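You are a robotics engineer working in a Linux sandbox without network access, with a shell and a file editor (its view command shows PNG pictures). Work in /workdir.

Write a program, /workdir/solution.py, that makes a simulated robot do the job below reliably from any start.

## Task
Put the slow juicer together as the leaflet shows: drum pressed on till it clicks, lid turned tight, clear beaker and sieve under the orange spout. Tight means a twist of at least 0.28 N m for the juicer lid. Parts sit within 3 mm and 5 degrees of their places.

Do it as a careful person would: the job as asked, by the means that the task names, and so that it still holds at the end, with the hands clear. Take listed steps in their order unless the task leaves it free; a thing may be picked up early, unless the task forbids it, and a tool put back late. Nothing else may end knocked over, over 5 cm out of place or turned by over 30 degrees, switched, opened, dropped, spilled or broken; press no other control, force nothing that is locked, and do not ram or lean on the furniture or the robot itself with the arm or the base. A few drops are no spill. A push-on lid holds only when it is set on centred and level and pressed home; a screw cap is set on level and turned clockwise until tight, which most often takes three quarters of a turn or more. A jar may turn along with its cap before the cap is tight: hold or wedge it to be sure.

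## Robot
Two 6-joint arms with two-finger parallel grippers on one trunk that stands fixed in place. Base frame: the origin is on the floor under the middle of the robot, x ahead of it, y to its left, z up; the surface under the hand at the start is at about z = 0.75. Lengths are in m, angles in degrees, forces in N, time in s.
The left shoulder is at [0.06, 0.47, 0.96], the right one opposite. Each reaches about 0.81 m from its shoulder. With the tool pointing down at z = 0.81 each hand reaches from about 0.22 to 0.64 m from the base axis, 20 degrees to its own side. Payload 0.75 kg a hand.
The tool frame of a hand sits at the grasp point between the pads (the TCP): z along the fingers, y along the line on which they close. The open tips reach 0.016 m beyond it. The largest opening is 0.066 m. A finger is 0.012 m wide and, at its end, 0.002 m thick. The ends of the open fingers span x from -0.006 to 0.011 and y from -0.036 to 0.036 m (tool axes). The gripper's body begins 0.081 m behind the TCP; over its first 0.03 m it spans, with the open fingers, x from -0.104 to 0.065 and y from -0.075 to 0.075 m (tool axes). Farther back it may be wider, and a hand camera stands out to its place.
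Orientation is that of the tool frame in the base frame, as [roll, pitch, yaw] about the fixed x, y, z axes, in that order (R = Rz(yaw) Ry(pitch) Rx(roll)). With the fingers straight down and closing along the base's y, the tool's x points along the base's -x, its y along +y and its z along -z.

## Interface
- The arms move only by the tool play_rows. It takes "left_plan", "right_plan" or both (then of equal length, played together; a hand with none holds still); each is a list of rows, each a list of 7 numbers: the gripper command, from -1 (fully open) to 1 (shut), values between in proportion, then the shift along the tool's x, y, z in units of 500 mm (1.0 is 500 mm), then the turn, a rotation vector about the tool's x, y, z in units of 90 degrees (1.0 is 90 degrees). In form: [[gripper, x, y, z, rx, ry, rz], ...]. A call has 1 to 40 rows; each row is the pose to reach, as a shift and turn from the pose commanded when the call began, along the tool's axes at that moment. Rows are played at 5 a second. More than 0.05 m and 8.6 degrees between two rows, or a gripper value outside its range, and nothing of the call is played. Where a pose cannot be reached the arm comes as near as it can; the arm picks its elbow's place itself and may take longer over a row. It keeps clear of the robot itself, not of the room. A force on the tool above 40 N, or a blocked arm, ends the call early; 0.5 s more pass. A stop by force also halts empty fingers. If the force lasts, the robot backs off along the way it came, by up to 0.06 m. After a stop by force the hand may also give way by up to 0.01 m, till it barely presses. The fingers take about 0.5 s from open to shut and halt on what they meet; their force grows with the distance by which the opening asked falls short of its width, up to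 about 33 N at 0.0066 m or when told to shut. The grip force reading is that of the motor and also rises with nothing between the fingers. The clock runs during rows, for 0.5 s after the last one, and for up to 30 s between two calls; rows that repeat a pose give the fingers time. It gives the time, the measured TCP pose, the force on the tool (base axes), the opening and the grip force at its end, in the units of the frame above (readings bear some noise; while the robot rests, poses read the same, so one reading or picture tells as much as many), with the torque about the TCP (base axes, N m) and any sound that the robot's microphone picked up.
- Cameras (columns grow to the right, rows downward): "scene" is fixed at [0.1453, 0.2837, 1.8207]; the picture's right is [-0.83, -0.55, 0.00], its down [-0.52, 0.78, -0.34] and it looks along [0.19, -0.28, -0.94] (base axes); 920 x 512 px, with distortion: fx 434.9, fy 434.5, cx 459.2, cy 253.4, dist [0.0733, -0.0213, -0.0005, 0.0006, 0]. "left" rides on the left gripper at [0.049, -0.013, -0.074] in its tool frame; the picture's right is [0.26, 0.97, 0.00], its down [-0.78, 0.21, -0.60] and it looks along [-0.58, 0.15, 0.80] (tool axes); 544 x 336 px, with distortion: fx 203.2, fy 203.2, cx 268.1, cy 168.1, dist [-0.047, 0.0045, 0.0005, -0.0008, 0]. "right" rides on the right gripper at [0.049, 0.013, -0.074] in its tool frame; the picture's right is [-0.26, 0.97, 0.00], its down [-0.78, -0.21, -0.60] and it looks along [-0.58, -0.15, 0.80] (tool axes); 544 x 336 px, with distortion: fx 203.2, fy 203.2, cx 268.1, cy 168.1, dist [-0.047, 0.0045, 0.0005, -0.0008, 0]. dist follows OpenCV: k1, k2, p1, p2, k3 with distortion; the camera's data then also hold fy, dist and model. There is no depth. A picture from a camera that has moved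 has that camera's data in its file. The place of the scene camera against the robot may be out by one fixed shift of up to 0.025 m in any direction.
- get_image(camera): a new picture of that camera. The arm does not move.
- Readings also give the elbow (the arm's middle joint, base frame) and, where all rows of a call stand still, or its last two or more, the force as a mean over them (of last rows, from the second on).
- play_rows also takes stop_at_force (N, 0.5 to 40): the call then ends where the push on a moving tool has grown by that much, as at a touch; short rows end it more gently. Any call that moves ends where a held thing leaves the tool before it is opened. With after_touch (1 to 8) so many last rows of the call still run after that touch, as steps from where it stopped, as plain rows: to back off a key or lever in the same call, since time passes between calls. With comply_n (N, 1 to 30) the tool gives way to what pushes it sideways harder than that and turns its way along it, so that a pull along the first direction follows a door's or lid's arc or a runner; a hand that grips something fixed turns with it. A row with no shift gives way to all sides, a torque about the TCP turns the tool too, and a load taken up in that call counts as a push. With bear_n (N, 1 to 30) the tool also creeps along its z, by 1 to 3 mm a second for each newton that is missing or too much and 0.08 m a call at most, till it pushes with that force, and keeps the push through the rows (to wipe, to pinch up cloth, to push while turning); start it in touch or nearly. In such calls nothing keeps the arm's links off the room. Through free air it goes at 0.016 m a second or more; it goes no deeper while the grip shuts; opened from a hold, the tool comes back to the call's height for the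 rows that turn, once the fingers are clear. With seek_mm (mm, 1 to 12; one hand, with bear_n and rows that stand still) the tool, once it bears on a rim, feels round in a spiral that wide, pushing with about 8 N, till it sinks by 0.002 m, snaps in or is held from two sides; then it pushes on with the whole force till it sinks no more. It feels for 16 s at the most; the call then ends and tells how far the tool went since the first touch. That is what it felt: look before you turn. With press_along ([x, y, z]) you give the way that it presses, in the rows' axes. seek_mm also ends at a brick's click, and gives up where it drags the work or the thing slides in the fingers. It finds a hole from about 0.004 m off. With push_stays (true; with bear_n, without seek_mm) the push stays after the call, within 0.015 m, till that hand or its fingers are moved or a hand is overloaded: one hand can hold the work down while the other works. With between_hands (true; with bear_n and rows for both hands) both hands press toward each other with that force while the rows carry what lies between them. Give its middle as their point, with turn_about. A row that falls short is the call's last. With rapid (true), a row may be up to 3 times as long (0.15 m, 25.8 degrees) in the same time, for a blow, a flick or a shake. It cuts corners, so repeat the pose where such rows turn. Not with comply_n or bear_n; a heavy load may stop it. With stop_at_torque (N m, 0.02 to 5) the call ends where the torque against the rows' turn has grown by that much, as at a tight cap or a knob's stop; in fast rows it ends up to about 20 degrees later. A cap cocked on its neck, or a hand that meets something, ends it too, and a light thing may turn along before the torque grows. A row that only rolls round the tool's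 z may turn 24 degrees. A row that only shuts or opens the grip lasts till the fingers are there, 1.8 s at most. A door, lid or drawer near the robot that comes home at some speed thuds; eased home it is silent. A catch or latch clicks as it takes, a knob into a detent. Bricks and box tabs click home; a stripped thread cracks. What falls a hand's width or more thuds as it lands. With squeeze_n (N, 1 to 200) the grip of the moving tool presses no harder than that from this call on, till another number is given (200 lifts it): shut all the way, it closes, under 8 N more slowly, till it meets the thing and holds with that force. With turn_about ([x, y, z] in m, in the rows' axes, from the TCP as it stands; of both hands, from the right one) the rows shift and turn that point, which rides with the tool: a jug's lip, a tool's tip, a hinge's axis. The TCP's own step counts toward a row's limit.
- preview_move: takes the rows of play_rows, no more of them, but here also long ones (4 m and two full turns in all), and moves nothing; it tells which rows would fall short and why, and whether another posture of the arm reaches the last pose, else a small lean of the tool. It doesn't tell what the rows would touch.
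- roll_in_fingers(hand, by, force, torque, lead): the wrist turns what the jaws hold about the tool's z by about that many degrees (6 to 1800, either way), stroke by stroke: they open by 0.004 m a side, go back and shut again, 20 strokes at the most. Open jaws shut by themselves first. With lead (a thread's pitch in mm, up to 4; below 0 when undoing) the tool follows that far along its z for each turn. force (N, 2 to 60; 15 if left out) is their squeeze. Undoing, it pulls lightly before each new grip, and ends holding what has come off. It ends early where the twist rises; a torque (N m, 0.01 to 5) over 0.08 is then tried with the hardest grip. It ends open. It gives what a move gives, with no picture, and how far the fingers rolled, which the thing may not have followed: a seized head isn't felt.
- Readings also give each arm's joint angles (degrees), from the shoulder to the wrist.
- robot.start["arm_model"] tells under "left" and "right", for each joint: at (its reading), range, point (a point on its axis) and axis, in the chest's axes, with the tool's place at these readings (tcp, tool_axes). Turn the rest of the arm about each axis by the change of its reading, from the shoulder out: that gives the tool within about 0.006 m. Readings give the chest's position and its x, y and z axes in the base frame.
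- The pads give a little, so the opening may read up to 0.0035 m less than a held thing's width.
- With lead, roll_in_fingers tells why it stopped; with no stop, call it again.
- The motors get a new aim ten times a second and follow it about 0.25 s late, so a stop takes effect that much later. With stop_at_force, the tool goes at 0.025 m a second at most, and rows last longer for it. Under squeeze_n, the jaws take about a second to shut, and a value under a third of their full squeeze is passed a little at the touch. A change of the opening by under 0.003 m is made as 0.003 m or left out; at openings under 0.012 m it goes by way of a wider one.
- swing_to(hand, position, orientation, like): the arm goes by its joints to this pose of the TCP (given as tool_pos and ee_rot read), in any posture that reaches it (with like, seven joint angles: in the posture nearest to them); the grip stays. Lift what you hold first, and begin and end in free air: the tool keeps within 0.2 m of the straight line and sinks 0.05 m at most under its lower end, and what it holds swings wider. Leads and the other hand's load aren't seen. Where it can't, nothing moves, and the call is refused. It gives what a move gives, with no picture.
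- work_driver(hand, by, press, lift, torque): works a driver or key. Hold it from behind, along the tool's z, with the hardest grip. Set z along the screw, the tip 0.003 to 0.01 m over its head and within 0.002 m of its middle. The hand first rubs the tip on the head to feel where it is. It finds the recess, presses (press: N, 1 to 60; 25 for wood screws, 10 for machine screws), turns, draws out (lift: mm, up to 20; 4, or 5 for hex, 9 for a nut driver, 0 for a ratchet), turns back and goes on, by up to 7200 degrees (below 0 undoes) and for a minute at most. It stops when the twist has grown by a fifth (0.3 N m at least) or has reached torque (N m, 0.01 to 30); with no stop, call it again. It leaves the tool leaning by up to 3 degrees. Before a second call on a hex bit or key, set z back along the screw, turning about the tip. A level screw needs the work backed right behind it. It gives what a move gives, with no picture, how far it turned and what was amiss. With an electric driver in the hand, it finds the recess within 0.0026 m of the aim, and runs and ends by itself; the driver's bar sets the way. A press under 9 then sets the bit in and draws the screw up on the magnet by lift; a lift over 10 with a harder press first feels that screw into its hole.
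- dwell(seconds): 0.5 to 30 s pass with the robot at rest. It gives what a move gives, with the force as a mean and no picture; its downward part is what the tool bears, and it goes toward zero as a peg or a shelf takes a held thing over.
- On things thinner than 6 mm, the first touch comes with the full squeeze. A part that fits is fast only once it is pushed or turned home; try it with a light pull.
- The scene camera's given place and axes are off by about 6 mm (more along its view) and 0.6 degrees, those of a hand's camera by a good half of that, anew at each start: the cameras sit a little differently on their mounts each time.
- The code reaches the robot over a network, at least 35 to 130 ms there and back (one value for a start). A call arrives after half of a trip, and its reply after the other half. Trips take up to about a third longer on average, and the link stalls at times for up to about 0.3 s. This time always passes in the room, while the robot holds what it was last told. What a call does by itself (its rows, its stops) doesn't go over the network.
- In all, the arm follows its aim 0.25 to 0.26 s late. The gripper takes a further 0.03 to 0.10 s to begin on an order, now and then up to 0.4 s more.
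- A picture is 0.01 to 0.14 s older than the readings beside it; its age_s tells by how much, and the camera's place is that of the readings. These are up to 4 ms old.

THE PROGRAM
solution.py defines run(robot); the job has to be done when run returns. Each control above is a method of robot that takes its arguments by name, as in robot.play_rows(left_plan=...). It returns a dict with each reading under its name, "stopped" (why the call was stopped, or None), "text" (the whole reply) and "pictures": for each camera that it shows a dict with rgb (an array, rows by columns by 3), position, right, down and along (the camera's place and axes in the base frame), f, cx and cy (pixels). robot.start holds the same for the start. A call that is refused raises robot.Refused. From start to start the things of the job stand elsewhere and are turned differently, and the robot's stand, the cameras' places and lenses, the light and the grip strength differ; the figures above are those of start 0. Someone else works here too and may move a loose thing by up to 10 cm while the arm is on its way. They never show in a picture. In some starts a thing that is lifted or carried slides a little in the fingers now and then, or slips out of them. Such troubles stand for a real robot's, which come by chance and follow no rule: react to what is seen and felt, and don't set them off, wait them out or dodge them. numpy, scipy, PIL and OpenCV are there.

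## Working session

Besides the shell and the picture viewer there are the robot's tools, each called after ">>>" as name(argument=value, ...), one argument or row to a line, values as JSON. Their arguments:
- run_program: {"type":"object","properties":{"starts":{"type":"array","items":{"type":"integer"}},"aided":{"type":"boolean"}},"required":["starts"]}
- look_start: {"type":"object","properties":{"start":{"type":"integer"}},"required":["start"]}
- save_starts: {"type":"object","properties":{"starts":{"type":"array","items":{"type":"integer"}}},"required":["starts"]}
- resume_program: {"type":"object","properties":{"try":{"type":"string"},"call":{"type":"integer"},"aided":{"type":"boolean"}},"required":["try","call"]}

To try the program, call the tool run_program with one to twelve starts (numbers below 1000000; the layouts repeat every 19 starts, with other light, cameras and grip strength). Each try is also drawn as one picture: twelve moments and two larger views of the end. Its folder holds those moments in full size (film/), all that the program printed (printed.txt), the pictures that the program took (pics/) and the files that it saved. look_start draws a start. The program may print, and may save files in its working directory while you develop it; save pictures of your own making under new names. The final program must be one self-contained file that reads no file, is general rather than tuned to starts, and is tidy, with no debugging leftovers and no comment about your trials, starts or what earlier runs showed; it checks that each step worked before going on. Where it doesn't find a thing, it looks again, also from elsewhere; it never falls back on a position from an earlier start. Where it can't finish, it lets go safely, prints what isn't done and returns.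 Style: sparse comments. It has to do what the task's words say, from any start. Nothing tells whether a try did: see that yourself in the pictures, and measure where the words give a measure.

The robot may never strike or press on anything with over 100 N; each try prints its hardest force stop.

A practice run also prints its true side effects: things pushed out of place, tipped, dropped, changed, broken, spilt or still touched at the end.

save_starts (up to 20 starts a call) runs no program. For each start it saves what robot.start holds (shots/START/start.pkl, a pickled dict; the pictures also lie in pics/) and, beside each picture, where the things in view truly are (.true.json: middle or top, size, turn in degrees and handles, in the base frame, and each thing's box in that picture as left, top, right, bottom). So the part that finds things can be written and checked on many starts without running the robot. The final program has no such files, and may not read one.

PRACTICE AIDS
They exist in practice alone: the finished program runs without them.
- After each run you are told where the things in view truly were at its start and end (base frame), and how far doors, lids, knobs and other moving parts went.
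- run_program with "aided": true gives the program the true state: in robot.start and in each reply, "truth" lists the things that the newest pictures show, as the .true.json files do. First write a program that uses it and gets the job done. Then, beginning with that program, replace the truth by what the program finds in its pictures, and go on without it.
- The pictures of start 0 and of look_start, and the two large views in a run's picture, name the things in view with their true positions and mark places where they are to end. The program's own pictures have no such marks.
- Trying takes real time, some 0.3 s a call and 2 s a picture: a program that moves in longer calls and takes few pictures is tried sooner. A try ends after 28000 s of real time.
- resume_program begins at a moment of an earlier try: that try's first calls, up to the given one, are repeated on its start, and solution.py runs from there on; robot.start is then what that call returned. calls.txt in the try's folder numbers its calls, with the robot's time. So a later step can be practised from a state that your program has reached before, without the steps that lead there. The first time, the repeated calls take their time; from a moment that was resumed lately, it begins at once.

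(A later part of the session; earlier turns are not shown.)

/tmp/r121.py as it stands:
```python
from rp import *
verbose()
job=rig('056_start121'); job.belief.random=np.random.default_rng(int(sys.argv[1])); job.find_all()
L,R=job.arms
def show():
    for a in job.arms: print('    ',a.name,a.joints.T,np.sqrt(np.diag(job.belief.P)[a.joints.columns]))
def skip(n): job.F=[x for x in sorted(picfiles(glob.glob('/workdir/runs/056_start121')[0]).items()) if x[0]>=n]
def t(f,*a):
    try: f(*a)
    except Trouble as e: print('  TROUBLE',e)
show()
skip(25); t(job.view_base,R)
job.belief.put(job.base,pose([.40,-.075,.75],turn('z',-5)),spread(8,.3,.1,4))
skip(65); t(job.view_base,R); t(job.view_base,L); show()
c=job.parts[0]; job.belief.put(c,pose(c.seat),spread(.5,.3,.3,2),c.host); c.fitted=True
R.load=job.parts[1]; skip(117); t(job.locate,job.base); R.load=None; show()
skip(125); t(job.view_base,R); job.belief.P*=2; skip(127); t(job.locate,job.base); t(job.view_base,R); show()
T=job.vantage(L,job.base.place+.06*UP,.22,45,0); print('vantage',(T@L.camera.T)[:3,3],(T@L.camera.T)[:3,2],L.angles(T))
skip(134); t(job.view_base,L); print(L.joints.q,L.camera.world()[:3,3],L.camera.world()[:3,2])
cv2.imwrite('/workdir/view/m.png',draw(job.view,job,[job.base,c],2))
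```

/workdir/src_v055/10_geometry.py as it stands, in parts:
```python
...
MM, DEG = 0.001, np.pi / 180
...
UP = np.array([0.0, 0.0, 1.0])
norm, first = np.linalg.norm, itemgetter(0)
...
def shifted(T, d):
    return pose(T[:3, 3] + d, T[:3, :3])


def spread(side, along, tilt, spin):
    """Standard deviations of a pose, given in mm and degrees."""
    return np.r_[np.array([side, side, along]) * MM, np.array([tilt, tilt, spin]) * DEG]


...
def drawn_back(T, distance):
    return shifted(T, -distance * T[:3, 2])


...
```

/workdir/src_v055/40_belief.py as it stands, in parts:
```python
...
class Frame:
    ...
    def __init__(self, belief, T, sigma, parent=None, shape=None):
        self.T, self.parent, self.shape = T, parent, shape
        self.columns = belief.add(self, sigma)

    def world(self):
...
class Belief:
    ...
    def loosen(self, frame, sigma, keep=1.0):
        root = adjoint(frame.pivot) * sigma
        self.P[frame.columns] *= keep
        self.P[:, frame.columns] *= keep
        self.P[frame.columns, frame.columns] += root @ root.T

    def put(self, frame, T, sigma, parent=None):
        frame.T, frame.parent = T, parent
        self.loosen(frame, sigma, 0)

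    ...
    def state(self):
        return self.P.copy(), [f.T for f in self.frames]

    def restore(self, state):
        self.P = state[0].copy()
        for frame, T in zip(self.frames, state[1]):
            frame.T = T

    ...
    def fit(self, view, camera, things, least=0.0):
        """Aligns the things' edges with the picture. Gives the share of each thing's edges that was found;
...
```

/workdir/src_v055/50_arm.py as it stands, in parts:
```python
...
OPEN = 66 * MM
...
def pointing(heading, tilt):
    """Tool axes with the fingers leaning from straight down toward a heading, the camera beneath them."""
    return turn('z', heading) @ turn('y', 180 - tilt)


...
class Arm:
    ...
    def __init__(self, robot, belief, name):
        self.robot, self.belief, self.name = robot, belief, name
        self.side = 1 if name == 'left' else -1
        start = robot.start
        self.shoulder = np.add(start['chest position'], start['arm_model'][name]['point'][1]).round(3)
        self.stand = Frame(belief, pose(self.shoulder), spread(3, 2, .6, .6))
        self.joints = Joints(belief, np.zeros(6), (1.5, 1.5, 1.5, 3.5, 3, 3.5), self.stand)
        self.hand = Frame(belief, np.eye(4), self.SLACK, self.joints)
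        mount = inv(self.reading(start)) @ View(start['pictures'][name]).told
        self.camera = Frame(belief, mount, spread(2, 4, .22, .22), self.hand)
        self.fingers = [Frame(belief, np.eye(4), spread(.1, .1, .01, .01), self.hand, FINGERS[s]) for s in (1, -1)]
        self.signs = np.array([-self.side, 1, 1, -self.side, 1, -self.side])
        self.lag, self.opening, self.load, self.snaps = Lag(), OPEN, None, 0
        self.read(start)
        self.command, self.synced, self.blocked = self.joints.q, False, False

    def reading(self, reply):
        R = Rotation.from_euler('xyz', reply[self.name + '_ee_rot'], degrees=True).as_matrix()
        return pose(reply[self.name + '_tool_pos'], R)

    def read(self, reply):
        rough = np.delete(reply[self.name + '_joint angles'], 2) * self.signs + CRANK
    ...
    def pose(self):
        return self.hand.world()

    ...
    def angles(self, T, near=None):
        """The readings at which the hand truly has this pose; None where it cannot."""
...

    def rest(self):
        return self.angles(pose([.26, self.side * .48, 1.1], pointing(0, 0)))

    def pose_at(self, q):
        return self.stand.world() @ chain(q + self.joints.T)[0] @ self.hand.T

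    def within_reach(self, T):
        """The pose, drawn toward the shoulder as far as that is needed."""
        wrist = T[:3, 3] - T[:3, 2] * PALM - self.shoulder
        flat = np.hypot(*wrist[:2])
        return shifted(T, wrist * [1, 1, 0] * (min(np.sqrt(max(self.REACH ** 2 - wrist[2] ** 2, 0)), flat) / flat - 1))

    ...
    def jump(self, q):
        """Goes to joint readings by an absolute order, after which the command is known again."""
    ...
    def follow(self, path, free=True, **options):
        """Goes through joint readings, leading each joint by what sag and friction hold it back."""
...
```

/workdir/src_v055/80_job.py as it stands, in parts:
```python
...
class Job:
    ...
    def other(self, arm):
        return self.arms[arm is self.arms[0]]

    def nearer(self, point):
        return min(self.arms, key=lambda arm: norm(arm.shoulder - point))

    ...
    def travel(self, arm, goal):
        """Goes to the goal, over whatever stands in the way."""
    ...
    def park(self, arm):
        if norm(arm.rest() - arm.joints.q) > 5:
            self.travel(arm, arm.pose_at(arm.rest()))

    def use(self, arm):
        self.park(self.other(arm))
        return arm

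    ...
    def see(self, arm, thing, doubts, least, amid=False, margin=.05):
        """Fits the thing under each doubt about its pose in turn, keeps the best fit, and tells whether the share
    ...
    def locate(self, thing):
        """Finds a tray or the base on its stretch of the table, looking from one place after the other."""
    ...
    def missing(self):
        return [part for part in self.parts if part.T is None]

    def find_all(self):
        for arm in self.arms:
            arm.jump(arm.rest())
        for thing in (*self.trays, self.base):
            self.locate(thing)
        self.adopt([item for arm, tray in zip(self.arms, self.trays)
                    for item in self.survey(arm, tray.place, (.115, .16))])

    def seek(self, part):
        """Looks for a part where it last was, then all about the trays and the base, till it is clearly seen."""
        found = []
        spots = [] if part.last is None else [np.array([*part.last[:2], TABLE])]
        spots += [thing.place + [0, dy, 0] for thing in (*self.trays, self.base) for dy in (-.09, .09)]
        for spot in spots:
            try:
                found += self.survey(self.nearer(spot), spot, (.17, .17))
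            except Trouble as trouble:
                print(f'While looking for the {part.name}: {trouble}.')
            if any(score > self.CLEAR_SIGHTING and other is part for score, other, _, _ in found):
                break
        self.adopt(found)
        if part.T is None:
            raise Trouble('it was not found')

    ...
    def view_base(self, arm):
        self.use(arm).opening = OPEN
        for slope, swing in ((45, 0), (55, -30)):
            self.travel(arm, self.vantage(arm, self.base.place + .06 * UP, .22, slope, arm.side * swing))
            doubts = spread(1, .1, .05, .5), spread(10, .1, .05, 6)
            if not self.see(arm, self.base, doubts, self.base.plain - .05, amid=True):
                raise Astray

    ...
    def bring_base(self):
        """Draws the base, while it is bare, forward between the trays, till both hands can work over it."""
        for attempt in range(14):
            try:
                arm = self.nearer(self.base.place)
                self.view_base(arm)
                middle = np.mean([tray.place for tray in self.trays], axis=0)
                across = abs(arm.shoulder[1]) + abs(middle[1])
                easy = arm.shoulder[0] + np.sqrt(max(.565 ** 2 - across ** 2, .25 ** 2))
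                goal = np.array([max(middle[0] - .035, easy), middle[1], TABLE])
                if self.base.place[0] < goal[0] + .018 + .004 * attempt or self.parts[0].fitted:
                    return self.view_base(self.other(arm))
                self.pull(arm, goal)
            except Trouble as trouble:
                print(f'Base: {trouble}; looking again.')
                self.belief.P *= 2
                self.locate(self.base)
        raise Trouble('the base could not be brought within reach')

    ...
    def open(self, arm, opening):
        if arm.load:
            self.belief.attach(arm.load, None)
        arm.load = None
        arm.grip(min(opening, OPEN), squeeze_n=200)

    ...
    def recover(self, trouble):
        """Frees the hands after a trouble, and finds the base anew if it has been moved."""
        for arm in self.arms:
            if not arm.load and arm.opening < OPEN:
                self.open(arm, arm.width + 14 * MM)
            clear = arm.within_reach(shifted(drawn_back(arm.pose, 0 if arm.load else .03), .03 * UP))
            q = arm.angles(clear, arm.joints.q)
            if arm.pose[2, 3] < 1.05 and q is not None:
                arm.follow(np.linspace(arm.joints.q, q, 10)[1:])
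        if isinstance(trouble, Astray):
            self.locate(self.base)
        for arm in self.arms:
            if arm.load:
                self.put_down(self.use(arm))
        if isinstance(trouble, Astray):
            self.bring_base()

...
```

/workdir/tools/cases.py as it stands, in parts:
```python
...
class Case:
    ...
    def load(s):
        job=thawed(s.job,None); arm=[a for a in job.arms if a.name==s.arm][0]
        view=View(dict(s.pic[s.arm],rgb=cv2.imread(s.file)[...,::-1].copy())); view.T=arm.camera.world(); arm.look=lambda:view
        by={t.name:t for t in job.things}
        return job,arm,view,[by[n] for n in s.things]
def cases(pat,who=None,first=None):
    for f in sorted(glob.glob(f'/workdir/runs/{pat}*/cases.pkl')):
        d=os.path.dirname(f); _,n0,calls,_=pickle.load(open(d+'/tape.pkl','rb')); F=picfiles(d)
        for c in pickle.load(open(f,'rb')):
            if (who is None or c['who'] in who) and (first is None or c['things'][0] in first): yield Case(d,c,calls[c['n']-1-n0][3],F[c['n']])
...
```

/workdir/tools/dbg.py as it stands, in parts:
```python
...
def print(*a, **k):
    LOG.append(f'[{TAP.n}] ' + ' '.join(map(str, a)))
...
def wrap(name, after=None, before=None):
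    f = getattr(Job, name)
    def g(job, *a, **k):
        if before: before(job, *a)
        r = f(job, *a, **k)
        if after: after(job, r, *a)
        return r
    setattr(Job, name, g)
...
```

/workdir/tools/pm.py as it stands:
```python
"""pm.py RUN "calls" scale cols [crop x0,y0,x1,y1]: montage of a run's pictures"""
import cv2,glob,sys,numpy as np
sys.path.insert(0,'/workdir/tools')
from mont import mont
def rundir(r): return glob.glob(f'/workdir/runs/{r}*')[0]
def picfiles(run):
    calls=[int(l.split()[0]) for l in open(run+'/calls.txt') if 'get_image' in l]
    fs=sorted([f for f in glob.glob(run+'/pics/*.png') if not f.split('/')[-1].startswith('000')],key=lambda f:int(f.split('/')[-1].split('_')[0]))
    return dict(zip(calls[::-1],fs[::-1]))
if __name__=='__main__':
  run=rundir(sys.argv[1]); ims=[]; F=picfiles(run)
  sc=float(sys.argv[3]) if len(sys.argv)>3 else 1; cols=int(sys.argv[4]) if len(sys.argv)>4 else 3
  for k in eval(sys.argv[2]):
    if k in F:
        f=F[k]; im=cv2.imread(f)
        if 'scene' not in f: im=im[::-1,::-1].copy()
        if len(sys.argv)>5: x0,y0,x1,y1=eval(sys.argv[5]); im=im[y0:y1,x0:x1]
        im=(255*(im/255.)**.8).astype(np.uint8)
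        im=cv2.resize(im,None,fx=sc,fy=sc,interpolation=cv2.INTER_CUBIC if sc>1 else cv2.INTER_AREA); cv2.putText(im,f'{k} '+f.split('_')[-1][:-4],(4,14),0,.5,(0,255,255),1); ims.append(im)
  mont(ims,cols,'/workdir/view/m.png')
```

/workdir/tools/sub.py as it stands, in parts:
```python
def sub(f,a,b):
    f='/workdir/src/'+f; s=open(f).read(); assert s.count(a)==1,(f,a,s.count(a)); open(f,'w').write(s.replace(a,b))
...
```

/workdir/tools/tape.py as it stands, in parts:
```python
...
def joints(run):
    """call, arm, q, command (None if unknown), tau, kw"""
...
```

```bash
cd /workdir; cat tools/r121.py; echo ------; cat tools/zs.py; echo ------; cat tools/dbg.py; echo -----; cat tools/x10.py; echo ----; cat tools/build.py
```

```text
from rp import *
job=rig('056_start121'); job.find_all()
L,R=job.arms
def skip(n): job.F=[x for x in sorted(picfiles(glob.glob('/workdir/runs/056_start121')[0]).items()) if x[0]>=n]
skip(25); job.view_base(R)
job.belief.put(job.base,pose([.40,-.085,.75],turn('z',-7)),spread(30,.3,.1,4))
skip(65); job.view_base(R); print('base by right',job.base.place)
S=job.belief.state()
for seed in range(12):
    job.belief.restore(S); job.belief.random=np.random.default_rng(seed); skip(70)
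    try: job.view_base(L); print(seed,'LOCKED base',job.base.place*1000,'left offsets',L.joints.T,(L.stand.T[:3,3]-L.shoulder)*1000)
    except Trouble: print(seed,'astray')
------
from cases import *
import collections
S=collections.defaultdict(list); Z=[]
_al=Belief.align
def align(s,*a):
    r=_al(s,*a); Z.append(r[0]); return r
Belief.align=align
for pat in sys.argv[1:]:
  for c in cases(pat,who=('view_base',)):
    try: job,arm,view,things=c.load()
    except Exception as e: continue
    job.lenience=0; B=inv(arm.camera.world())@job.base.world(); J=arm.joints.T.copy(); out=[]
    st=job.belief.state()
    for d in c.args[0]:
        job.belief.restore(st); job.belief.loosen(job.base,d); Z.clear(); sh=job.belief.fit(view,arm.camera,things)
        out.append((sh[0],norm(Z[-1][:-6*len(things)]),1000*norm((inv(arm.camera.world())@job.base.world()-B)[:3,3])))
    if max(o[1] for o in out)>3 or out[1][2]>14: print(c.d[-12:],c.n,c.arm,' | '.join('s%.2f z%.1f d%.0f'%o for o in out),flush=True)
    S['n'].append(1)
print(len(S['n']))
------


# ================================================================ development hooks
import pickle, time, traceback, base64, zlib
np.set_printoptions(precision=3, suppress=True, linewidth=200)
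NAMES = {'slow juicer base': 'base', 'green wiper cage': 'cage', 'clear juice beaker': 'clear beaker', 'froth sieve': 'sieve', 'orange seal': 'seal', 'cone strainer': 'strainer', 'black pulp beaker': 'black beaker', 'brown auger': 'auger', 'cream feed cone': 'feed cone', 'black pusher': 'pusher', 'juicing drum': 'drum', 'juicer lid': 'lid', 'left juicer tray': 'left tray', 'right juicer tray': 'right tray'}
KEYS = ('time_s', 'left_', 'right_', 'left j', 'right j', 'chest')
TAP = None
class Tap:
    """records every call"""
    def __init__(s, robot):
        global TAP; TAP = s
        s.robot, s.start, s.Refused, s.calls, s.truth, s.first, s.log, s.fresh = robot, robot.start, robot.Refused, [], {}, 0, [], set()
        s.note(robot.start)
    @property
    def n(s): return s.first + len(s.calls)
    def note(s, r):
        if r.get('truth'): s.fresh = set()
        for t in r.get('truth') or []:
            if t['name'] in NAMES: s.truth[NAMES[t['name']]] = t; s.fresh.add(NAMES[t['name']])
    def __getattr__(s, name):
        def call(**kw):
            r = getattr(s.robot, name)(**kw); s.note(r)
            s.calls.append((name, kw, {k: v for k, v in r.items() if k != 'pictures' and k != 'text'}, {c: {k: v for k, v in p.items() if k != 'rgb'} for c, p in (r.get('pictures') or {}).items()}))
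            if name != 'get_image':
                odd = [l for l in r['text'].split('\n') if l and not l.startswith(KEYS) and not l.startswith(('truth', 'stops so far'))]
                if odd or r['stopped']: print('   call', s.n, 'says', r['stopped'], '|', ' '.join(odd)[:400])
            return r
        return call
    def tp(s, name):
        t = s.truth[name]
        return pose([*t['centre'][:2], t['foot_top_z'][0]], turn('z', t['yaw'] + 90))
    def tell(s, name):
        t = s.truth.get(name)
        return t and (t['centre'], t['foot_top_z'], t['yaw'], t['tilt'])
    def dump(s):
        start = {k: v for k, v in s.start.items() if k != 'pictures'}
        pickle.dump((start, s.first, s.calls, s.log), open('tape.pkl', 'wb'))
def mm(v): return (np.asarray(v) * 1000).round(1).tolist()
def frozen(job):
    keep = job.robot
    job.robot = None
    for a in job.arms: a.robot = None
    class P(pickle.Pickler):
        def persistent_id(s, o):
            if isinstance(o, Shape) and (o in FINGERS.values() or any(v is o for v in globals().values())): return next((k for k, v in globals().items() if v is o), None) or ('F1' if o is FINGERS[1] else 'F-1')
            if isinstance(o, type) and globals().get(o.__name__) is o and o.__module__ == Job.__module__: return 'class ' + o.__name__
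    import io
    f = io.BytesIO(); P(f).dump(job)
    job.robot = keep
    for a in job.arms: a.robot = keep
    return zlib.compress(f.getvalue())
def thawed(data, robot):
    import io
    class U(pickle.Unpickler):
        def persistent_load(s, k): return FINGERS[int(k[1:])] if k in ('F1', 'F-1') else globals()[k.replace('class ', '')]
    job = U(io.BytesIO(zlib.decompress(data))).load(); job.robot = robot
    for a in job.arms: a.robot = robot
    t, b, p = juicer(Belief())
    for old, new in zip(job.things, [*t, b, *p]):
        for k, v in vars(new).items():
            if not hasattr(old, k) or k not in ('T', 'parent', 'columns', 'fitted', 'last', 'heading', 'host', 'shape', 'bearer'): setattr(old, k, v)
    return job
def checkpoint(job, tag):
    open(f'state_{TAP.n}_{tag.replace(" ", "_")}.bin', 'wb').write(frozen(job)); print(f'== [{TAP.n}] {tag}  cpu {time.process_time():.0f}')
import builtins
LOG = []
def print(*a, **k):
    LOG.append(f'[{TAP.n}] ' + ' '.join(map(str, a)))
_fit = Belief.fit
def fit(self, view, camera, things, least=0.0):
    before = [inv(camera.world()) @ t.world() for t in things]
    out = _fit(self, view, camera, things, least)
    names = [getattr(t, 'name', 'finger') for t in things]
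    TAP.log.append(('fit', getattr(view, 'n', None), names, out, camera.world(), [(getattr(f, 'name', None) or ('F1' if f.shape is FINGERS[1] else 'F-1'), f.world()) for f in self.frames if f.shape and f.T is not None]))
    if names[0] != 'finger': print('   fit', '; '.join(f'{n[:6]} {s:.2f} d{norm((inv(camera.world()) @ t.world())[:3, 3] - B[:3, 3]) * 1000:.1f}' for n, s, t, B in zip(names, out, things, before) if s > 0 or n == names[0]))
    return out
Belief.fit = fit
_look = Arm.look
def look(self):
    v = _look(self); v.n = TAP.n; TAP.log.append(('look', v.n, self.name, self.joints.q, self.width, {k: TAP.truth[k] for k in TAP.fresh})); return v
Arm.look = look
_follow = Arm.follow
def follow(self, path, free=True, **o):
    q0 = self.joints.q; x = self.lag.x.copy(); r = _follow(self, path, free, **o)
    miss = chain(self.joints.q)[0][:3, 3] - chain(path[-1])[0][:3, 3]
    TAP.log.append(('move', TAP.n, self.name, q0, np.array(path), self.joints.q, x, free, self.force, self.load and self.load.name))
    p = self.load; off = ' off ' + str(mm(gap(p.goal(), p.world())[:3])) if p and p.offset()[0] < .01 else ''
    print('     move', self.name[0], len(path), 'by', mm(chain(path[-1])[0][:3, 3] - chain(q0)[0][:3, 3]), 'miss', mm(miss), 'F', self.force.tolist(), 'w', mm(self.width), off)
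    return r
Arm.follow = follow
_play = Arm.play
def play(self, commands, **o):
    r = _play(self, commands, **o)
    if sys._getframe(1).f_code.co_name in ('push', 'stroke', 'pull'): print('     play', self.name[0], sys._getframe(1).f_code.co_name, mm(self.pose[:3, 3]), 'F', self.force.tolist(), 'T', self.torque.tolist(), 'w', mm(self.width))
    return r
Arm.play = play
def rel(job, part):
    t = TAP
    if part.T is None: return part.name + ' unknown'
    s = f'{part.name} belief {mm(gap(part.goal(), part.world())[:3])} {part.offset()[2]:.1f}'
    if part.name in t.fresh and 'base' in t.truth:
        seat = sum(p.seat for p in [part] + [h for h in (part.host, getattr(part.host, 'host', 0), getattr(getattr(part.host, 'host', 0), 'host', 0)) if isinstance(h, Part)])
        s += f" true {mm(apply(inv(t.tp('base')), t.tp(part.name)[:3, 3]) - seat)} {t.truth[part.name]['tilt']} yaw {t.truth[part.name]['yaw'] - t.truth['base']['yaw']}"
    return s
def wrap(name, after=None, before=None):
    f = getattr(Job, name)
    def g(job, *a, **k):
        if before: before(job, *a)
        r = f(job, *a, **k)
        if after: after(job, r, *a)
        return r
    setattr(Job, name, g)
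wrap('choose', lambda job, r, arm, part: print('  choose', part.name, arm.name, np.round(r, 1).tolist()))
wrap('seated', lambda job, r, arm, part, *a: print('  SEATED' if r else '  NOT SEATED', rel(job, part)))
wrap('lower', lambda job, r, arm, part: print('  lowered', rel(job, part)))
wrap('watch', lambda job, r, arm, *o: print('    watch', rel(job, arm.load)))
wrap('close', lambda job, r, arm, part: print('  held', mm(arm.width)))
wrap('adopt', lambda job, r, found: print('  survey: missing', [p.name for p in job.missing()], '; '.join(p.name[:5] + ' ' + ' '.join('%.2f' % f[0] for f in sorted(found, key=first, reverse=True) if f[1] is p)[:14] for p in job.parts if any(f[1] is p for f in found))))
wrap('view_base', lambda job, r, *a: print('  base at', job.base.place, round(bearing(job.base.world()[:3, 0]), 1), TAP.tell('base')))
wrap('seek', lambda job, r, part: print('  SOUGHT', part.name, mm(part.place), round(lean(part.world())), 'true', TAP.tell(part.name)))
wrap('locate', lambda job, r, t: print('  LOCATED', t.name, mm(t.place), round(bearing(t.world()[:3, 0]), 1), TAP.tell(t.name)))
wrap('orient', lambda job, r, part: print('  ORIENTED', round(bearing(part.world()[:3, 0]), 1), round(lean(part.world())), 'true', TAP.tell(part.name)))
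wrap('recover', lambda job, r, t: print('  recovered'))
CASES = []
_see = Job.see
def see(job, arm, thing, *a, **k):
    amid = k.get('amid') or (len(a) > 2 and a[2])
    CASES.append(dict(n=TAP.n + 1, who=sys._getframe(1).f_code.co_name, arm=arm.name, things=[t.name for t in [thing] + [t for t in job.assembly() if amid and t is not thing]], args=a, kw=k, job=frozen(job)))
    r = _see(job, arm, thing, *a, **k); CASES[-1]['truth'] = {k: TAP.truth[k] for k in TAP.fresh}
    return r
Job.see = see
wrap('mount', None, lambda job, part: checkpoint(job, 'before ' + part.name))
wrap('bring_base', None, lambda job: checkpoint(job, 'found'))
import sys
STATE = None
_run = run
def resume(job, tag):
    if tag == 'found': job.bring_base()
    for part in job.parts:
        if not part.fitted: job.mount(part)
    job.withdraw()
def run(robot):
    tap = Tap(robot)
    try:
        if STATE: tap.first = STATE[0]; resume(thawed(base64.b64decode(STATE[1]), tap), STATE[2])
        else: _run(tap)
    except Exception: print('CRASH', traceback.format_exc())
    tap.dump(); pickle.dump(CASES, open('cases.pkl', 'wb')); open('log.txt', 'w').write('\n'.join(LOG) + '\n')
    builtins.print('\n'.join(l[:200] for l in LOG if not l.split('] ', 1)[1].startswith((' ', '=='))))
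-----

SHIFT = {'cage': ('lower', (.05, .04)), 'strainer': ('seated', (-.02, -.06)), 'lid': ('lower', (.0, .06)), 'pusher': ('lower', (.04, -.03))}
def corrupt(name):
    f = getattr(Job, name)
    def g(job, arm, part, *a):
        if SHIFT.get(part.name, (0,))[0] == name:
            d = SHIFT.pop(part.name)[1]; job.base.T = job.base.T @ pose([*d, 0], turn('z', 8)); print('CORRUPTED', part.name, d)
        return f(job, arm, part, *a)
    setattr(Job, name, g)
corrupt('lower'); corrupt('seated')
_cand = candidates
def candidates(charts, thing, *a):
    r = _cand(charts, thing, *a)
    if thing.name == 'base': print('scene base', [(round(s, 2), mm(T[:2, 3]), round(bearing(T[:3, 0]))) for s, T in r])
    return r
----
"""build.py [dbg xN] [RUN:CALL]"""
import glob,sys,base64
src=''.join(open(f).read() for f in sorted(glob.glob('/workdir/src/*.py')))
for extra in sys.argv[1:]:
    if ':' in extra:
        run,call=extra.split(':'); f=glob.glob(f'/workdir/runs/{run}*/state_{call}_*.bin')[0]; print(f)
        src+=f'\nSTATE = ({call}, {base64.b64encode(open(f,"rb").read())!r}, {f.split("_")[-1][:-4]!r})\n'
    else: src+='\n'+open('/workdir/tools/'+extra+'.py').read()
compile(src,'solution.py','exec'); open('/workdir/solution.py','w').write(src); print(len(src.split('\n')),'lines')
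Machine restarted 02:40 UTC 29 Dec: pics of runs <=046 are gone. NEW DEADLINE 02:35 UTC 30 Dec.
tools/rp.py replays production pictures; sub() needs the .py suffix.
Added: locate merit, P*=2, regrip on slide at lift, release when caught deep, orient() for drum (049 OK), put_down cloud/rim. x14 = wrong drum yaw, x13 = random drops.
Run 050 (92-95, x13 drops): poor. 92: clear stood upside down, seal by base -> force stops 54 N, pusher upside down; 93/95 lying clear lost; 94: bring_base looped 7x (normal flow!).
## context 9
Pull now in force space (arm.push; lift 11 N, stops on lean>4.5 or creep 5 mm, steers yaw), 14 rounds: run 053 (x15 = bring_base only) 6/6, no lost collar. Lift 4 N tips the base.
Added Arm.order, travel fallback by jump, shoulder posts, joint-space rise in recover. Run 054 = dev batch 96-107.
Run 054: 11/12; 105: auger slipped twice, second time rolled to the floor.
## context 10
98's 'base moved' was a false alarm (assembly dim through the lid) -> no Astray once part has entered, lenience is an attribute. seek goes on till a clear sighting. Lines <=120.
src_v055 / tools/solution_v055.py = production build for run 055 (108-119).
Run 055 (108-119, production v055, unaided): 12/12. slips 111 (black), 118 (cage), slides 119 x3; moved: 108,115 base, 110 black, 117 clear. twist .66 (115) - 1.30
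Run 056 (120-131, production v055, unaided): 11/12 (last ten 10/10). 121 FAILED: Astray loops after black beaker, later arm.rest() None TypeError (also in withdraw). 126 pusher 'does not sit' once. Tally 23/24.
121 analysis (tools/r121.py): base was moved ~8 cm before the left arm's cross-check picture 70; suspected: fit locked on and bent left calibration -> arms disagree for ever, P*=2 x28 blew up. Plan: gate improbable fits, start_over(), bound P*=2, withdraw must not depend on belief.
```

```bash
cd /workdir/tools; cat cases.py rp.py; ls ../runs | awk -F_ '{print $1}' | uniq -c | tail -15; df -h /workdir | tail -1
```

```text
"""load see() cases with the current src"""
import glob,pickle,sys,cv2,os
os.environ.setdefault('OMP_NUM_THREADS','1')
sys.path.insert(0,'/workdir/tools')
from pm import picfiles
G={'__name__':'sol'}
exec(''.join(open(f).read() for f in sorted(glob.glob('/workdir/src/*.py'))),G)
_d=open('/workdir/tools/dbg.py').read()
exec('import pickle,zlib\n'+_d[_d.index('def mm('):_d.index('def checkpoint')],G)
globals().update({k:v for k,v in G.items() if not k.startswith('__')})
np.set_printoptions(precision=2,suppress=True,linewidth=200)
class Case:
    def __init__(s,d,c,pics,F): s.__dict__.update(c); s.d=d; s.tag=d.split('start')[-1]; s.pic=pics; s.file=F
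    def load(s):
        job=thawed(s.job,None); arm=[a for a in job.arms if a.name==s.arm][0]
        view=View(dict(s.pic[s.arm],rgb=cv2.imread(s.file)[...,::-1].copy())); view.T=arm.camera.world(); arm.look=lambda:view
        by={t.name:t for t in job.things}
        return job,arm,view,[by[n] for n in s.things]
def cases(pat,who=None,first=None):
    for f in sorted(glob.glob(f'/workdir/runs/{pat}*/cases.pkl')):
        d=os.path.dirname(f); _,n0,calls,_=pickle.load(open(d+'/tape.pkl','rb')); F=picfiles(d)
        for c in pickle.load(open(f,'rb')):
            if (who is None or c['who'] in who) and (first is None or c['things'][0] in first): yield Case(d,c,calls[c['n']-1-n0][3],F[c['n']])
def draw(view,job,things,scale=2.5,crop=None):
    im=cv2.resize((255*(view.rgb[...,::-1]/255.)**.8).astype(np.uint8),None,fx=scale,fy=scale,interpolation=cv2.INTER_CUBIC); B=job.belief.bodies()
    for k,t in enumerate(things):
        for p in view.trace(t.shape,t.world(),B)[2]: cv2.circle(im,tuple(((p+.5)*scale-.5).round().astype(int)),1,[(0,0,255),(0,255,255),(255,0,0),(255,0,255)][min(k,1)],-1)
    if crop:
        c=(view.project(apply(things[0].world(),things[0].shape.middle))*scale).astype(int); h=int(crop*scale)
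        im=cv2.copyMakeBorder(im,h,h,h,h,0)[c[1]:c[1]+2*h,c[0]:c[0]+2*h]
    return im[::-1,::-1].copy()
"""replay a production run's pictures (no tape): Job without motion"""
from cases import *
import json,types
def picture(f):
    return dict(json.load(open(f[:-4]+'.json')),rgb=cv2.imread(f)[...,::-1].copy())
def rig(run,like=None):
    d=glob.glob(f'/workdir/runs/{run}*')[0]
    start=dict(pickle.load(open(d+'/tape.pkl','rb'))[0] if os.path.exists(d+'/tape.pkl') else pickle.load(open(f'/workdir/shots/{d.split("start")[-1]}/start.pkl','rb')))
    start['pictures']={n:picture(f'{d}/pics/000_{n}.png') for n in ('left','right')}
    robot=types.SimpleNamespace(start=start,Refused=KeyError); job=Job(robot); F=sorted(picfiles(d).items()); job.F=F
    job.travel=lambda *a:None; job.park=lambda *a:None
    for arm in job.arms:
        mount=arm.camera.T.copy()
        def look(arm=arm,mount=mount):
            n,f=job.F.pop(0); assert arm.name in f,(n,f,arm.name)
            v=View(picture(f)); T=v.told@inv(mount); q=solve(shifted(T,-arm.shoulder),arm.rest()*[1,1,1,.3,1,.3])
            keep=np.exp(-norm(q-arm.joints.q)/40); arm.joints.q,arm.hand.T=q,step(keep*gap(np.eye(4),arm.hand.T)); job.belief.loosen(arm.hand,arm.SLACK*np.sqrt(1-keep**2),keep)
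            v.T=arm.camera.world(); v.n=n; job.view=v; return v
        arm.look=look; arm.jump=lambda q:None
    return job
def verbose():
    _fit=Belief.fit
    def fit(self,view,camera,things,least=0.0):
        B=inv(camera.world())@things[0].world(); r=_fit(self,view,camera,things,least)
        if hasattr(things[0],'name'): print(' ',view.n,things[0].name,np.round(r,2),'d%.1f'%(1000*norm((inv(camera.world())@things[0].world()-B)[:3,3])),(things[0].place*1000).round(),round(bearing(things[0].world()[:3,0]),1))
        return r
    Belief.fit=fit
if __name__=='__main__':
    verbose(); job=rig(sys.argv[1],sys.argv[2]); job.find_all()
    for a in job.arms: print(a.name,a.joints.T,np.sqrt(np.diag(job.belief.P)[a.joints.columns]))
    print(job.base.place)
    arm=job.arms['right' in job.F[0][1]]
    try: job.view_base(arm)
    except Trouble as e: print(e)
     12 041
      1 042
      1 043
      1 044
     12 045
      4 046
      1 048
      1 049
      4 050
      1 051
      1 052
      6 053
     12 054
     12 055
     12 056
/dev/vda        252G  5.5G   76G   7% /
```

```bash
cd /workdir; grep -c "^Base:" runs/05[456]*/printed.txt | grep -v ":0"; grep -h "^Base:\|\] Base:" runs/05[3456]*/printed.txt | sed 's/\[[0-9]*\] //' | sort | uniq -c
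```

```text
runs/055_start108/printed.txt:1
runs/055_start115/printed.txt:1
runs/056_start120/printed.txt:1
runs/056_start121/printed.txt:28
runs/056_start124/printed.txt:1
runs/056_start129/printed.txt:1
     35 Base: the base is not where it was; looking again.
```

```bash
cd /workdir/tools; cat > zs2.py <<'E'
from cases import *
rows=[]
for pat in sys.argv[1:]:
  for c in cases(pat,who=('view_base',)):
    try: job,arm,view,things=c.load()
    except Exception as e: continue
    job.lenience=0; st=job.belief.state(); out=[]
    for d in (spread(1,.1,.05,.5),spread(10,.1,.05,6)):
        job.belief.restore(st); job.belief.loosen(job.base,d); out.append(job.belief.fit(view,arm.camera,things)[0])
    rows.append((c.d[-12:],c.n,c.arm,*out))
import itertools
for d,g in itertools.groupby(rows,key=lambda r:r[0]): print(d,' '.join('%d%s %.2f/%.2f'%(r[1],r[2][0],r[3],r[4]) for r in g),flush=True)
E
time python3 zs2.py 053 054
```

```text
/053_start68 26l 0.82/0.82 28l 0.73/0.74 52l 0.82/0.83 54l 0.75/0.76 73l 0.83/0.83 75l 0.73/0.73 78r 0.87/0.87 80r 0.89/0.89
/053_start69 26l 0.85/0.85 28l 0.76/0.76 50l 0.83/0.83 52l 0.79/0.79 71l 0.77/0.77 73l 0.77/0.76 76r 0.89/0.89 78r 0.92/0.92
/053_start72 26l 0.86/0.86 28l 0.84/0.84 48l 0.85/0.85 50l 0.80/0.80 70l 0.86/0.86 72l 0.78/0.78 75r 0.86/0.86 77r 0.89/0.89
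/053_start77 26l 0.86/0.86 28l 0.80/0.79 48l 0.86/0.86 50l 0.81/0.81 70l 0.85/0.85 72l 0.81/0.81 75r 0.82/0.82 77r 0.89/0.89
/053_start92 25r 0.87/0.87 27r 0.90/0.90 50r 0.91/0.91 52r 0.93/0.93 71r 0.92/0.92 73r 0.93/0.93 76l 0.81/0.82 78l 0.80/0.80
/053_start94 26l 0.87/0.87 28l 0.84/0.84 60l 0.84/0.84 62l 0.21/0.28 68l 0.85/0.85 70l 0.81/0.81 95l 0.82/0.82 97l 0.87/0.87 100r 0.86/0.86 102r 0.90/0.90
054_start100 26l 0.79/0.79 28l 0.69/0.69 49l 0.76/0.76 51l 0.72/0.73 68l 0.75/0.75 70l 0.72/0.72 73r 0.86/0.86 75r 0.91/0.91
054_start101 25r 0.82/0.81 27r 0.89/0.89 59r 0.83/0.83 61r 0.89/0.89 64l 0.85/0.85 66l 0.80/0.81
054_start102 25r 0.84/0.84 27r 0.90/0.91 49r 0.85/0.85 51r 0.92/0.92 72r 0.87/0.87 74r 0.89/0.89 77l 0.76/0.76 79l 0.70/0.69
054_start103 26l 0.86/0.86 28l 0.81/0.81 50l 0.84/0.84 52l 0.81/0.81 55r 0.88/0.88 57r 0.92/0.92
054_start104 25r 0.85/0.84 27r 0.86/0.86 50r 0.86/0.86 52r 0.92/0.92 72r 0.87/0.87 74r 0.91/0.91 77l 0.78/0.78 79l 0.70/0.70
054_start105 25r 0.18/0.24 29r 0.88/0.88 31r 0.89/0.89 54r 0.89/0.89 56r 0.91/0.91 59l 0.84/0.84 61l 0.81/0.81
054_start106 26l 0.79/0.79 28l 0.71/0.70 54l 0.83/0.83 56l 0.76/0.76 75l 0.81/0.80 77l 0.73/0.73 80r 0.89/0.89 82r 0.89/0.89
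054_start107 26l 0.87/0.87 28l 0.81/0.81 50l 0.83/0.83 52l 0.82/0.82 72l 0.82/0.83 74l 0.78/0.79 77r 0.89/0.89 79r 0.92/0.92
/054_start96 26l 0.81/0.81 28l 0.76/0.76 50l 0.82/0.82 52l 0.77/0.77 69l 0.79/0.79 71l 0.78/0.78 74r 0.85/0.84 76r 0.90/0.90
/054_start97 26l 0.85/0.85 28l 0.84/0.84 48l 0.86/0.86 50l 0.80/0.80 70r 0.88/0.88 72r 0.89/0.89 75l 0.82/0.82 77l 0.81/0.82
/054_start98 26l 0.87/0.87 28l 0.84/0.84 50r 0.85/0.85 52r 0.85/0.86 72r 0.83/0.83 74r 0.86/0.86 77l 0.84/0.84 79l 0.80/0.81 387r 0.78/0.78 389r 0.74/0.74 392l 0.80/0.80 394l 0.66/0.66
/054_start99 26l 0.80/0.80 28l 0.75/0.75 49l 0.79/0.79 51l 0.71/0.71 68l 0.79/0.79 70l 0.73/0.74 73r 0.88/0.88 75r 0.90/0.91
real	0m31.055s
user	0m59.437s
sys	0m1.454s
```

```bash
cd /workdir/tools; cat > e1.py <<'E'
from sub import *
sub('40_belief.py',"""        self.T, self.parent, self.shape = T, parent, shape
        self.columns""","""        self.T, self.parent, self.shape = T, parent, shape
        self.prior = T, sigma, parent
        self.columns""")
sub('50_arm.py',"""        self.command, self.synced, self.blocked = self.joints.q, False, False
""","""        self.command, self.synced, self.blocked = self.joints.q, False, False
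        self.rest = self.angles(pose([.26, self.side * .48, 1.1], pointing(0, 0)))

    def forget(self):
        for frame in (self.stand, self.joints, self.hand, self.camera):
            self.belief.put(frame, *frame.prior)
""")
sub('50_arm.py',"""    def rest(self):
        return self.angles(pose([.26, self.side * .48, 1.1], pointing(0, 0)))

""","")
sub('80_job.py',"""        if norm(arm.rest() - arm.joints.q) > 5:
            self.travel(arm, arm.pose_at(arm.rest()))
""","""        if norm(arm.rest - arm.joints.q) > 5:
            self.travel(arm, arm.pose_at(arm.rest))
""")
sub('80_job.py',"""    def use(self, arm):
""","""    def rise(self):
        \"\"\"Opens the empty hands and lifts both clear.\"\"\"
        for arm in self.arms:
            if not arm.load and arm.opening < OPEN:
                self.open(arm, arm.width + 14 * MM)
            clear = arm.within_reach(shifted(drawn_back(arm.pose, 0 if arm.load else .03), .03 * UP))
            q = arm.angles(clear, arm.joints.q)
            if arm.pose[2, 3] < 1.05 and q is not None:
                arm.follow(np.linspace(arm.joints.q, q, 10)[1:])

    def use(self, arm):
""")
sub('80_job.py',"""            arm.jump(arm.rest())
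""","""            arm.jump(arm.rest)
""")
sub('80_job.py',"""    def seek(self, part):
""","""    def start_over(self):
        \"\"\"Forgets what was learnt about the arms and the loose parts, and looks for everything anew.\"\"\"
        self.rise()
        for arm in self.arms:
            self.park(arm)
            arm.forget()
        for part in self.parts:
            if part.parent is None:
                part.T = None
        self.find_all()

    def seek(self, part):
""")
sub('80_job.py',"""            doubts = spread(1, .1, .05, .5), spread(10, .1, .05, 6)
            if not self.see(arm, self.base, doubts, self.base.plain - .05, amid=True):
""","""            if not self.see(arm, self.base, [spread(1, .1, .05, .5)], self.base.plain - .05, amid=True):
""")
sub('80_job.py','''till both hands can work over it."""
        for attempt in range(14):
            try:
                arm''','''till both hands can work over it.
        Then they look at it in turn: a base that is moved between their looks would set them at odds."""
        lost = False
        for attempt in range(14):
            try:
                if lost:
                    self.start_over()
                    lost = False
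                arm''')
sub('80_job.py',"""                    return self.view_base(self.other(arm))
""","""                    self.view_base(self.other(arm))
                    return self.view_base(arm)
""")
sub('80_job.py',"""                self.belief.P *= 2
                self.locate(self.base)
""","""                lost = True
""")
sub('80_job.py','''moved."""
        for arm in self.arms:
            if not arm.load and arm.opening < OPEN:
                self.open(arm, arm.width + 14 * MM)
            clear = arm.within_reach(shifted(drawn_back(arm.pose, 0 if arm.load else .03), .03 * UP))
            q = arm.angles(clear, arm.joints.q)
            if arm.pose[2, 3] < 1.05 and q is not None:
                arm.follow(np.linspace(arm.joints.q, q, 10)[1:])
''','''moved."""
        self.rise()
''')
E
PYTHONPATH=. python3 e1.py; cd ..; diff -r src_v055 src; sed -i 's/arm.rest()/arm.rest/' tools/rp.py; grep -n "rest()" tools/*.py src/*.py | grep -v "solution_v\|e1.py"; cat tools/x15.py tools/x14.py
```

```text
diff -r src_v055/40_belief.py src/40_belief.py
11a12
>         self.prior = T, sigma, parent
diff -r src_v055/50_arm.py src/50_arm.py
116a117,121
>         self.rest = self.angles(pose([.26, self.side * .48, 1.1], pointing(0, 0)))
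> 
>     def forget(self):
>         for frame in (self.stand, self.joints, self.hand, self.camera):
>             self.belief.put(frame, *frame.prior)
151,153d155
< 
<     def rest(self):
<         return self.angles(pose([.26, self.side * .48, 1.1], pointing(0, 0)))
diff -r src_v055/80_job.py src/80_job.py
88,89c88,99
<         if norm(arm.rest() - arm.joints.q) > 5:
<             self.travel(arm, arm.pose_at(arm.rest()))
---
>         if norm(arm.rest - arm.joints.q) > 5:
>             self.travel(arm, arm.pose_at(arm.rest))
> 
>     def rise(self):
>         """Opens the empty hands and lifts both clear."""
>         for arm in self.arms:
>             if not arm.load and arm.opening < OPEN:
>                 self.open(arm, arm.width + 14 * MM)
>             clear = arm.within_reach(shifted(drawn_back(arm.pose, 0 if arm.load else .03), .03 * UP))
>             q = arm.angles(clear, arm.joints.q)
>             if arm.pose[2, 3] < 1.05 and q is not None:
>                 arm.follow(np.linspace(arm.joints.q, q, 10)[1:])
190c200
<             arm.jump(arm.rest())
---
>             arm.jump(arm.rest)
195a206,216
>     def start_over(self):
>         """Forgets what was learnt about the arms and the loose parts, and looks for everything anew."""
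>         self.rise()
>         for arm in self.arms:
>             self.park(arm)
>             arm.forget()
>         for part in self.parts:
>             if part.parent is None:
>                 part.T = None
>         self.find_all()
> 
228,229c249
<             doubts = spread(1, .1, .05, .5), spread(10, .1, .05, 6)
<             if not self.see(arm, self.base, doubts, self.base.plain - .05, amid=True):
---
>             if not self.see(arm, self.base, [spread(1, .1, .05, .5)], self.base.plain - .05, amid=True):
271c291,293
<         """Draws the base, while it is bare, forward between the trays, till both hands can work over it."""
---
>         """Draws the base, while it is bare, forward between the trays, till both hands can work over it.
>         Then they look at it in turn: a base that is moved between their looks would set them at odds."""
>         lost = False
273a296,298
>                 if lost:
>                     self.start_over()
>                     lost = False
281c306,307
<                     return self.view_base(self.other(arm))
---
>                     self.view_base(self.other(arm))
>                     return self.view_base(arm)
285,286c311
<                 self.belief.P *= 2
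<                 self.locate(self.base)
---
>                 lost = True
605,611c630
<         for arm in self.arms:
<             if not arm.load and arm.opening < OPEN:
<                 self.open(arm, arm.width + 14 * MM)
<             clear = arm.within_reach(shifted(drawn_back(arm.pose, 0 if arm.load else .03), .03 * UP))
<             q = arm.angles(clear, arm.joints.q)
<             if arm.pose[2, 3] < 1.05 and q is not None:
<                 arm.follow(np.linspace(arm.joints.q, q, 10)[1:])
---
>         self.rise()

_push = Arm.push
def push(self, force, q, *a, **k):
    r = _push(self, force, q, *a, **k); b = JOB.base
    print('PUSH', np.round(force, 1).tolist(), 'at', mm(self.pose[:3, 3]), 'F', self.force.tolist(), 'w', mm(self.width), 'grip z', mm(apply(inv(b.T), PINCH)[2]), 'lean', round(lean(b.world()), 1), TAP.tell('base'))
    return r
Arm.push = push
_pull = Job.pull
def pull(job, arm, goal):
    global JOB; JOB = job; print('PULL', arm.name, mm(job.base.place), mm(goal)); _pull(job, arm, goal)
Job.pull = pull
def resume(job, tag):
    job.bring_base(); print('DONE', mm(job.base.place), TAP.tell('base'))
def work(job):
    job.find_all(); checkpoint(job, 'found'); resume(job, '')
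Job.work = work

_fetch = Job.fetch
WRONG = [17]
def fetch(job, part):
    arm = _fetch(job, part)
    if part is job.drum and WRONG:
        job.bias = WRONG.pop() * (1 if job.base.place[0] > .38 else -1); print('CORRUPT', job.bias)
    else: job.bias = 0
    return arm
Job.fetch = fetch
_over = Job.over_seat
def over_seat(job, arm, height):
    T = _over(job, arm, height); G = arm.load.goal()
    return G @ pose(R=turn('z', job.bias)) @ inv(G) @ T
Job.over_seat = over_seat
def resume(job, tag):
    job.mount(job.drum); print('DONE'); job.withdraw()
```

```bash
cd /workdir
cat > tools/x16.py <<'E'

PLAN = {}
def plan(job):
    if not PLAN:
        r = np.random.default_rng(int(abs(job.robot.start['left_tool_pos'][0]) * 1e4))
        a = r.uniform(0, 6.3); d = r.choice([.012, .025, .05])
        PLAN.update(link=d * np.array([np.cos(a), np.sin(a), 0]))
        for name in (r.choice(['black beaker', 'sieve', 'drum']), r.choice(['seal', 'cage', 'strainer', 'auger']), r.choice(['lid', 'feed cone', 'pusher'])):
            PLAN[str(name)] = r.choice([-2, -1, 1, 2])
        print('PLAN', PLAN)
    return PLAN
_vb = Job.view_base
def view_base(job, arm):
    if arm is not job.nearer(job.base.place) and 'link' in plan(job):
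        job.base.T = shifted(job.base.T, PLAN.pop('link')); print('CORRUPTED link')
    return _vb(job, arm)
Job.view_base = view_base
_lower = Job.lower
def lower(job, arm, part):
    if part.name in plan(job):
        d = PLAN.pop(part.name); arm.joints.T = arm.joints.T + [d, 0, 0, 0, 0, 0]; print('CORRUPTED', arm.name, d)
    return _lower(job, arm, part)
Job.lower = lower
wrap('start_over', lambda job, r: print('STARTED OVER; missing', [p.name for p in job.missing()], [(p.name[:5], mm(norm((p.place - TAP.tp(p.name)[:3, 3])[:2]))) for p in job.parts if p.T is not None and not p.fitted and p.name in TAP.truth]))
E
python3 tools/build.py dbg x16
```

```text
1804 lines
```

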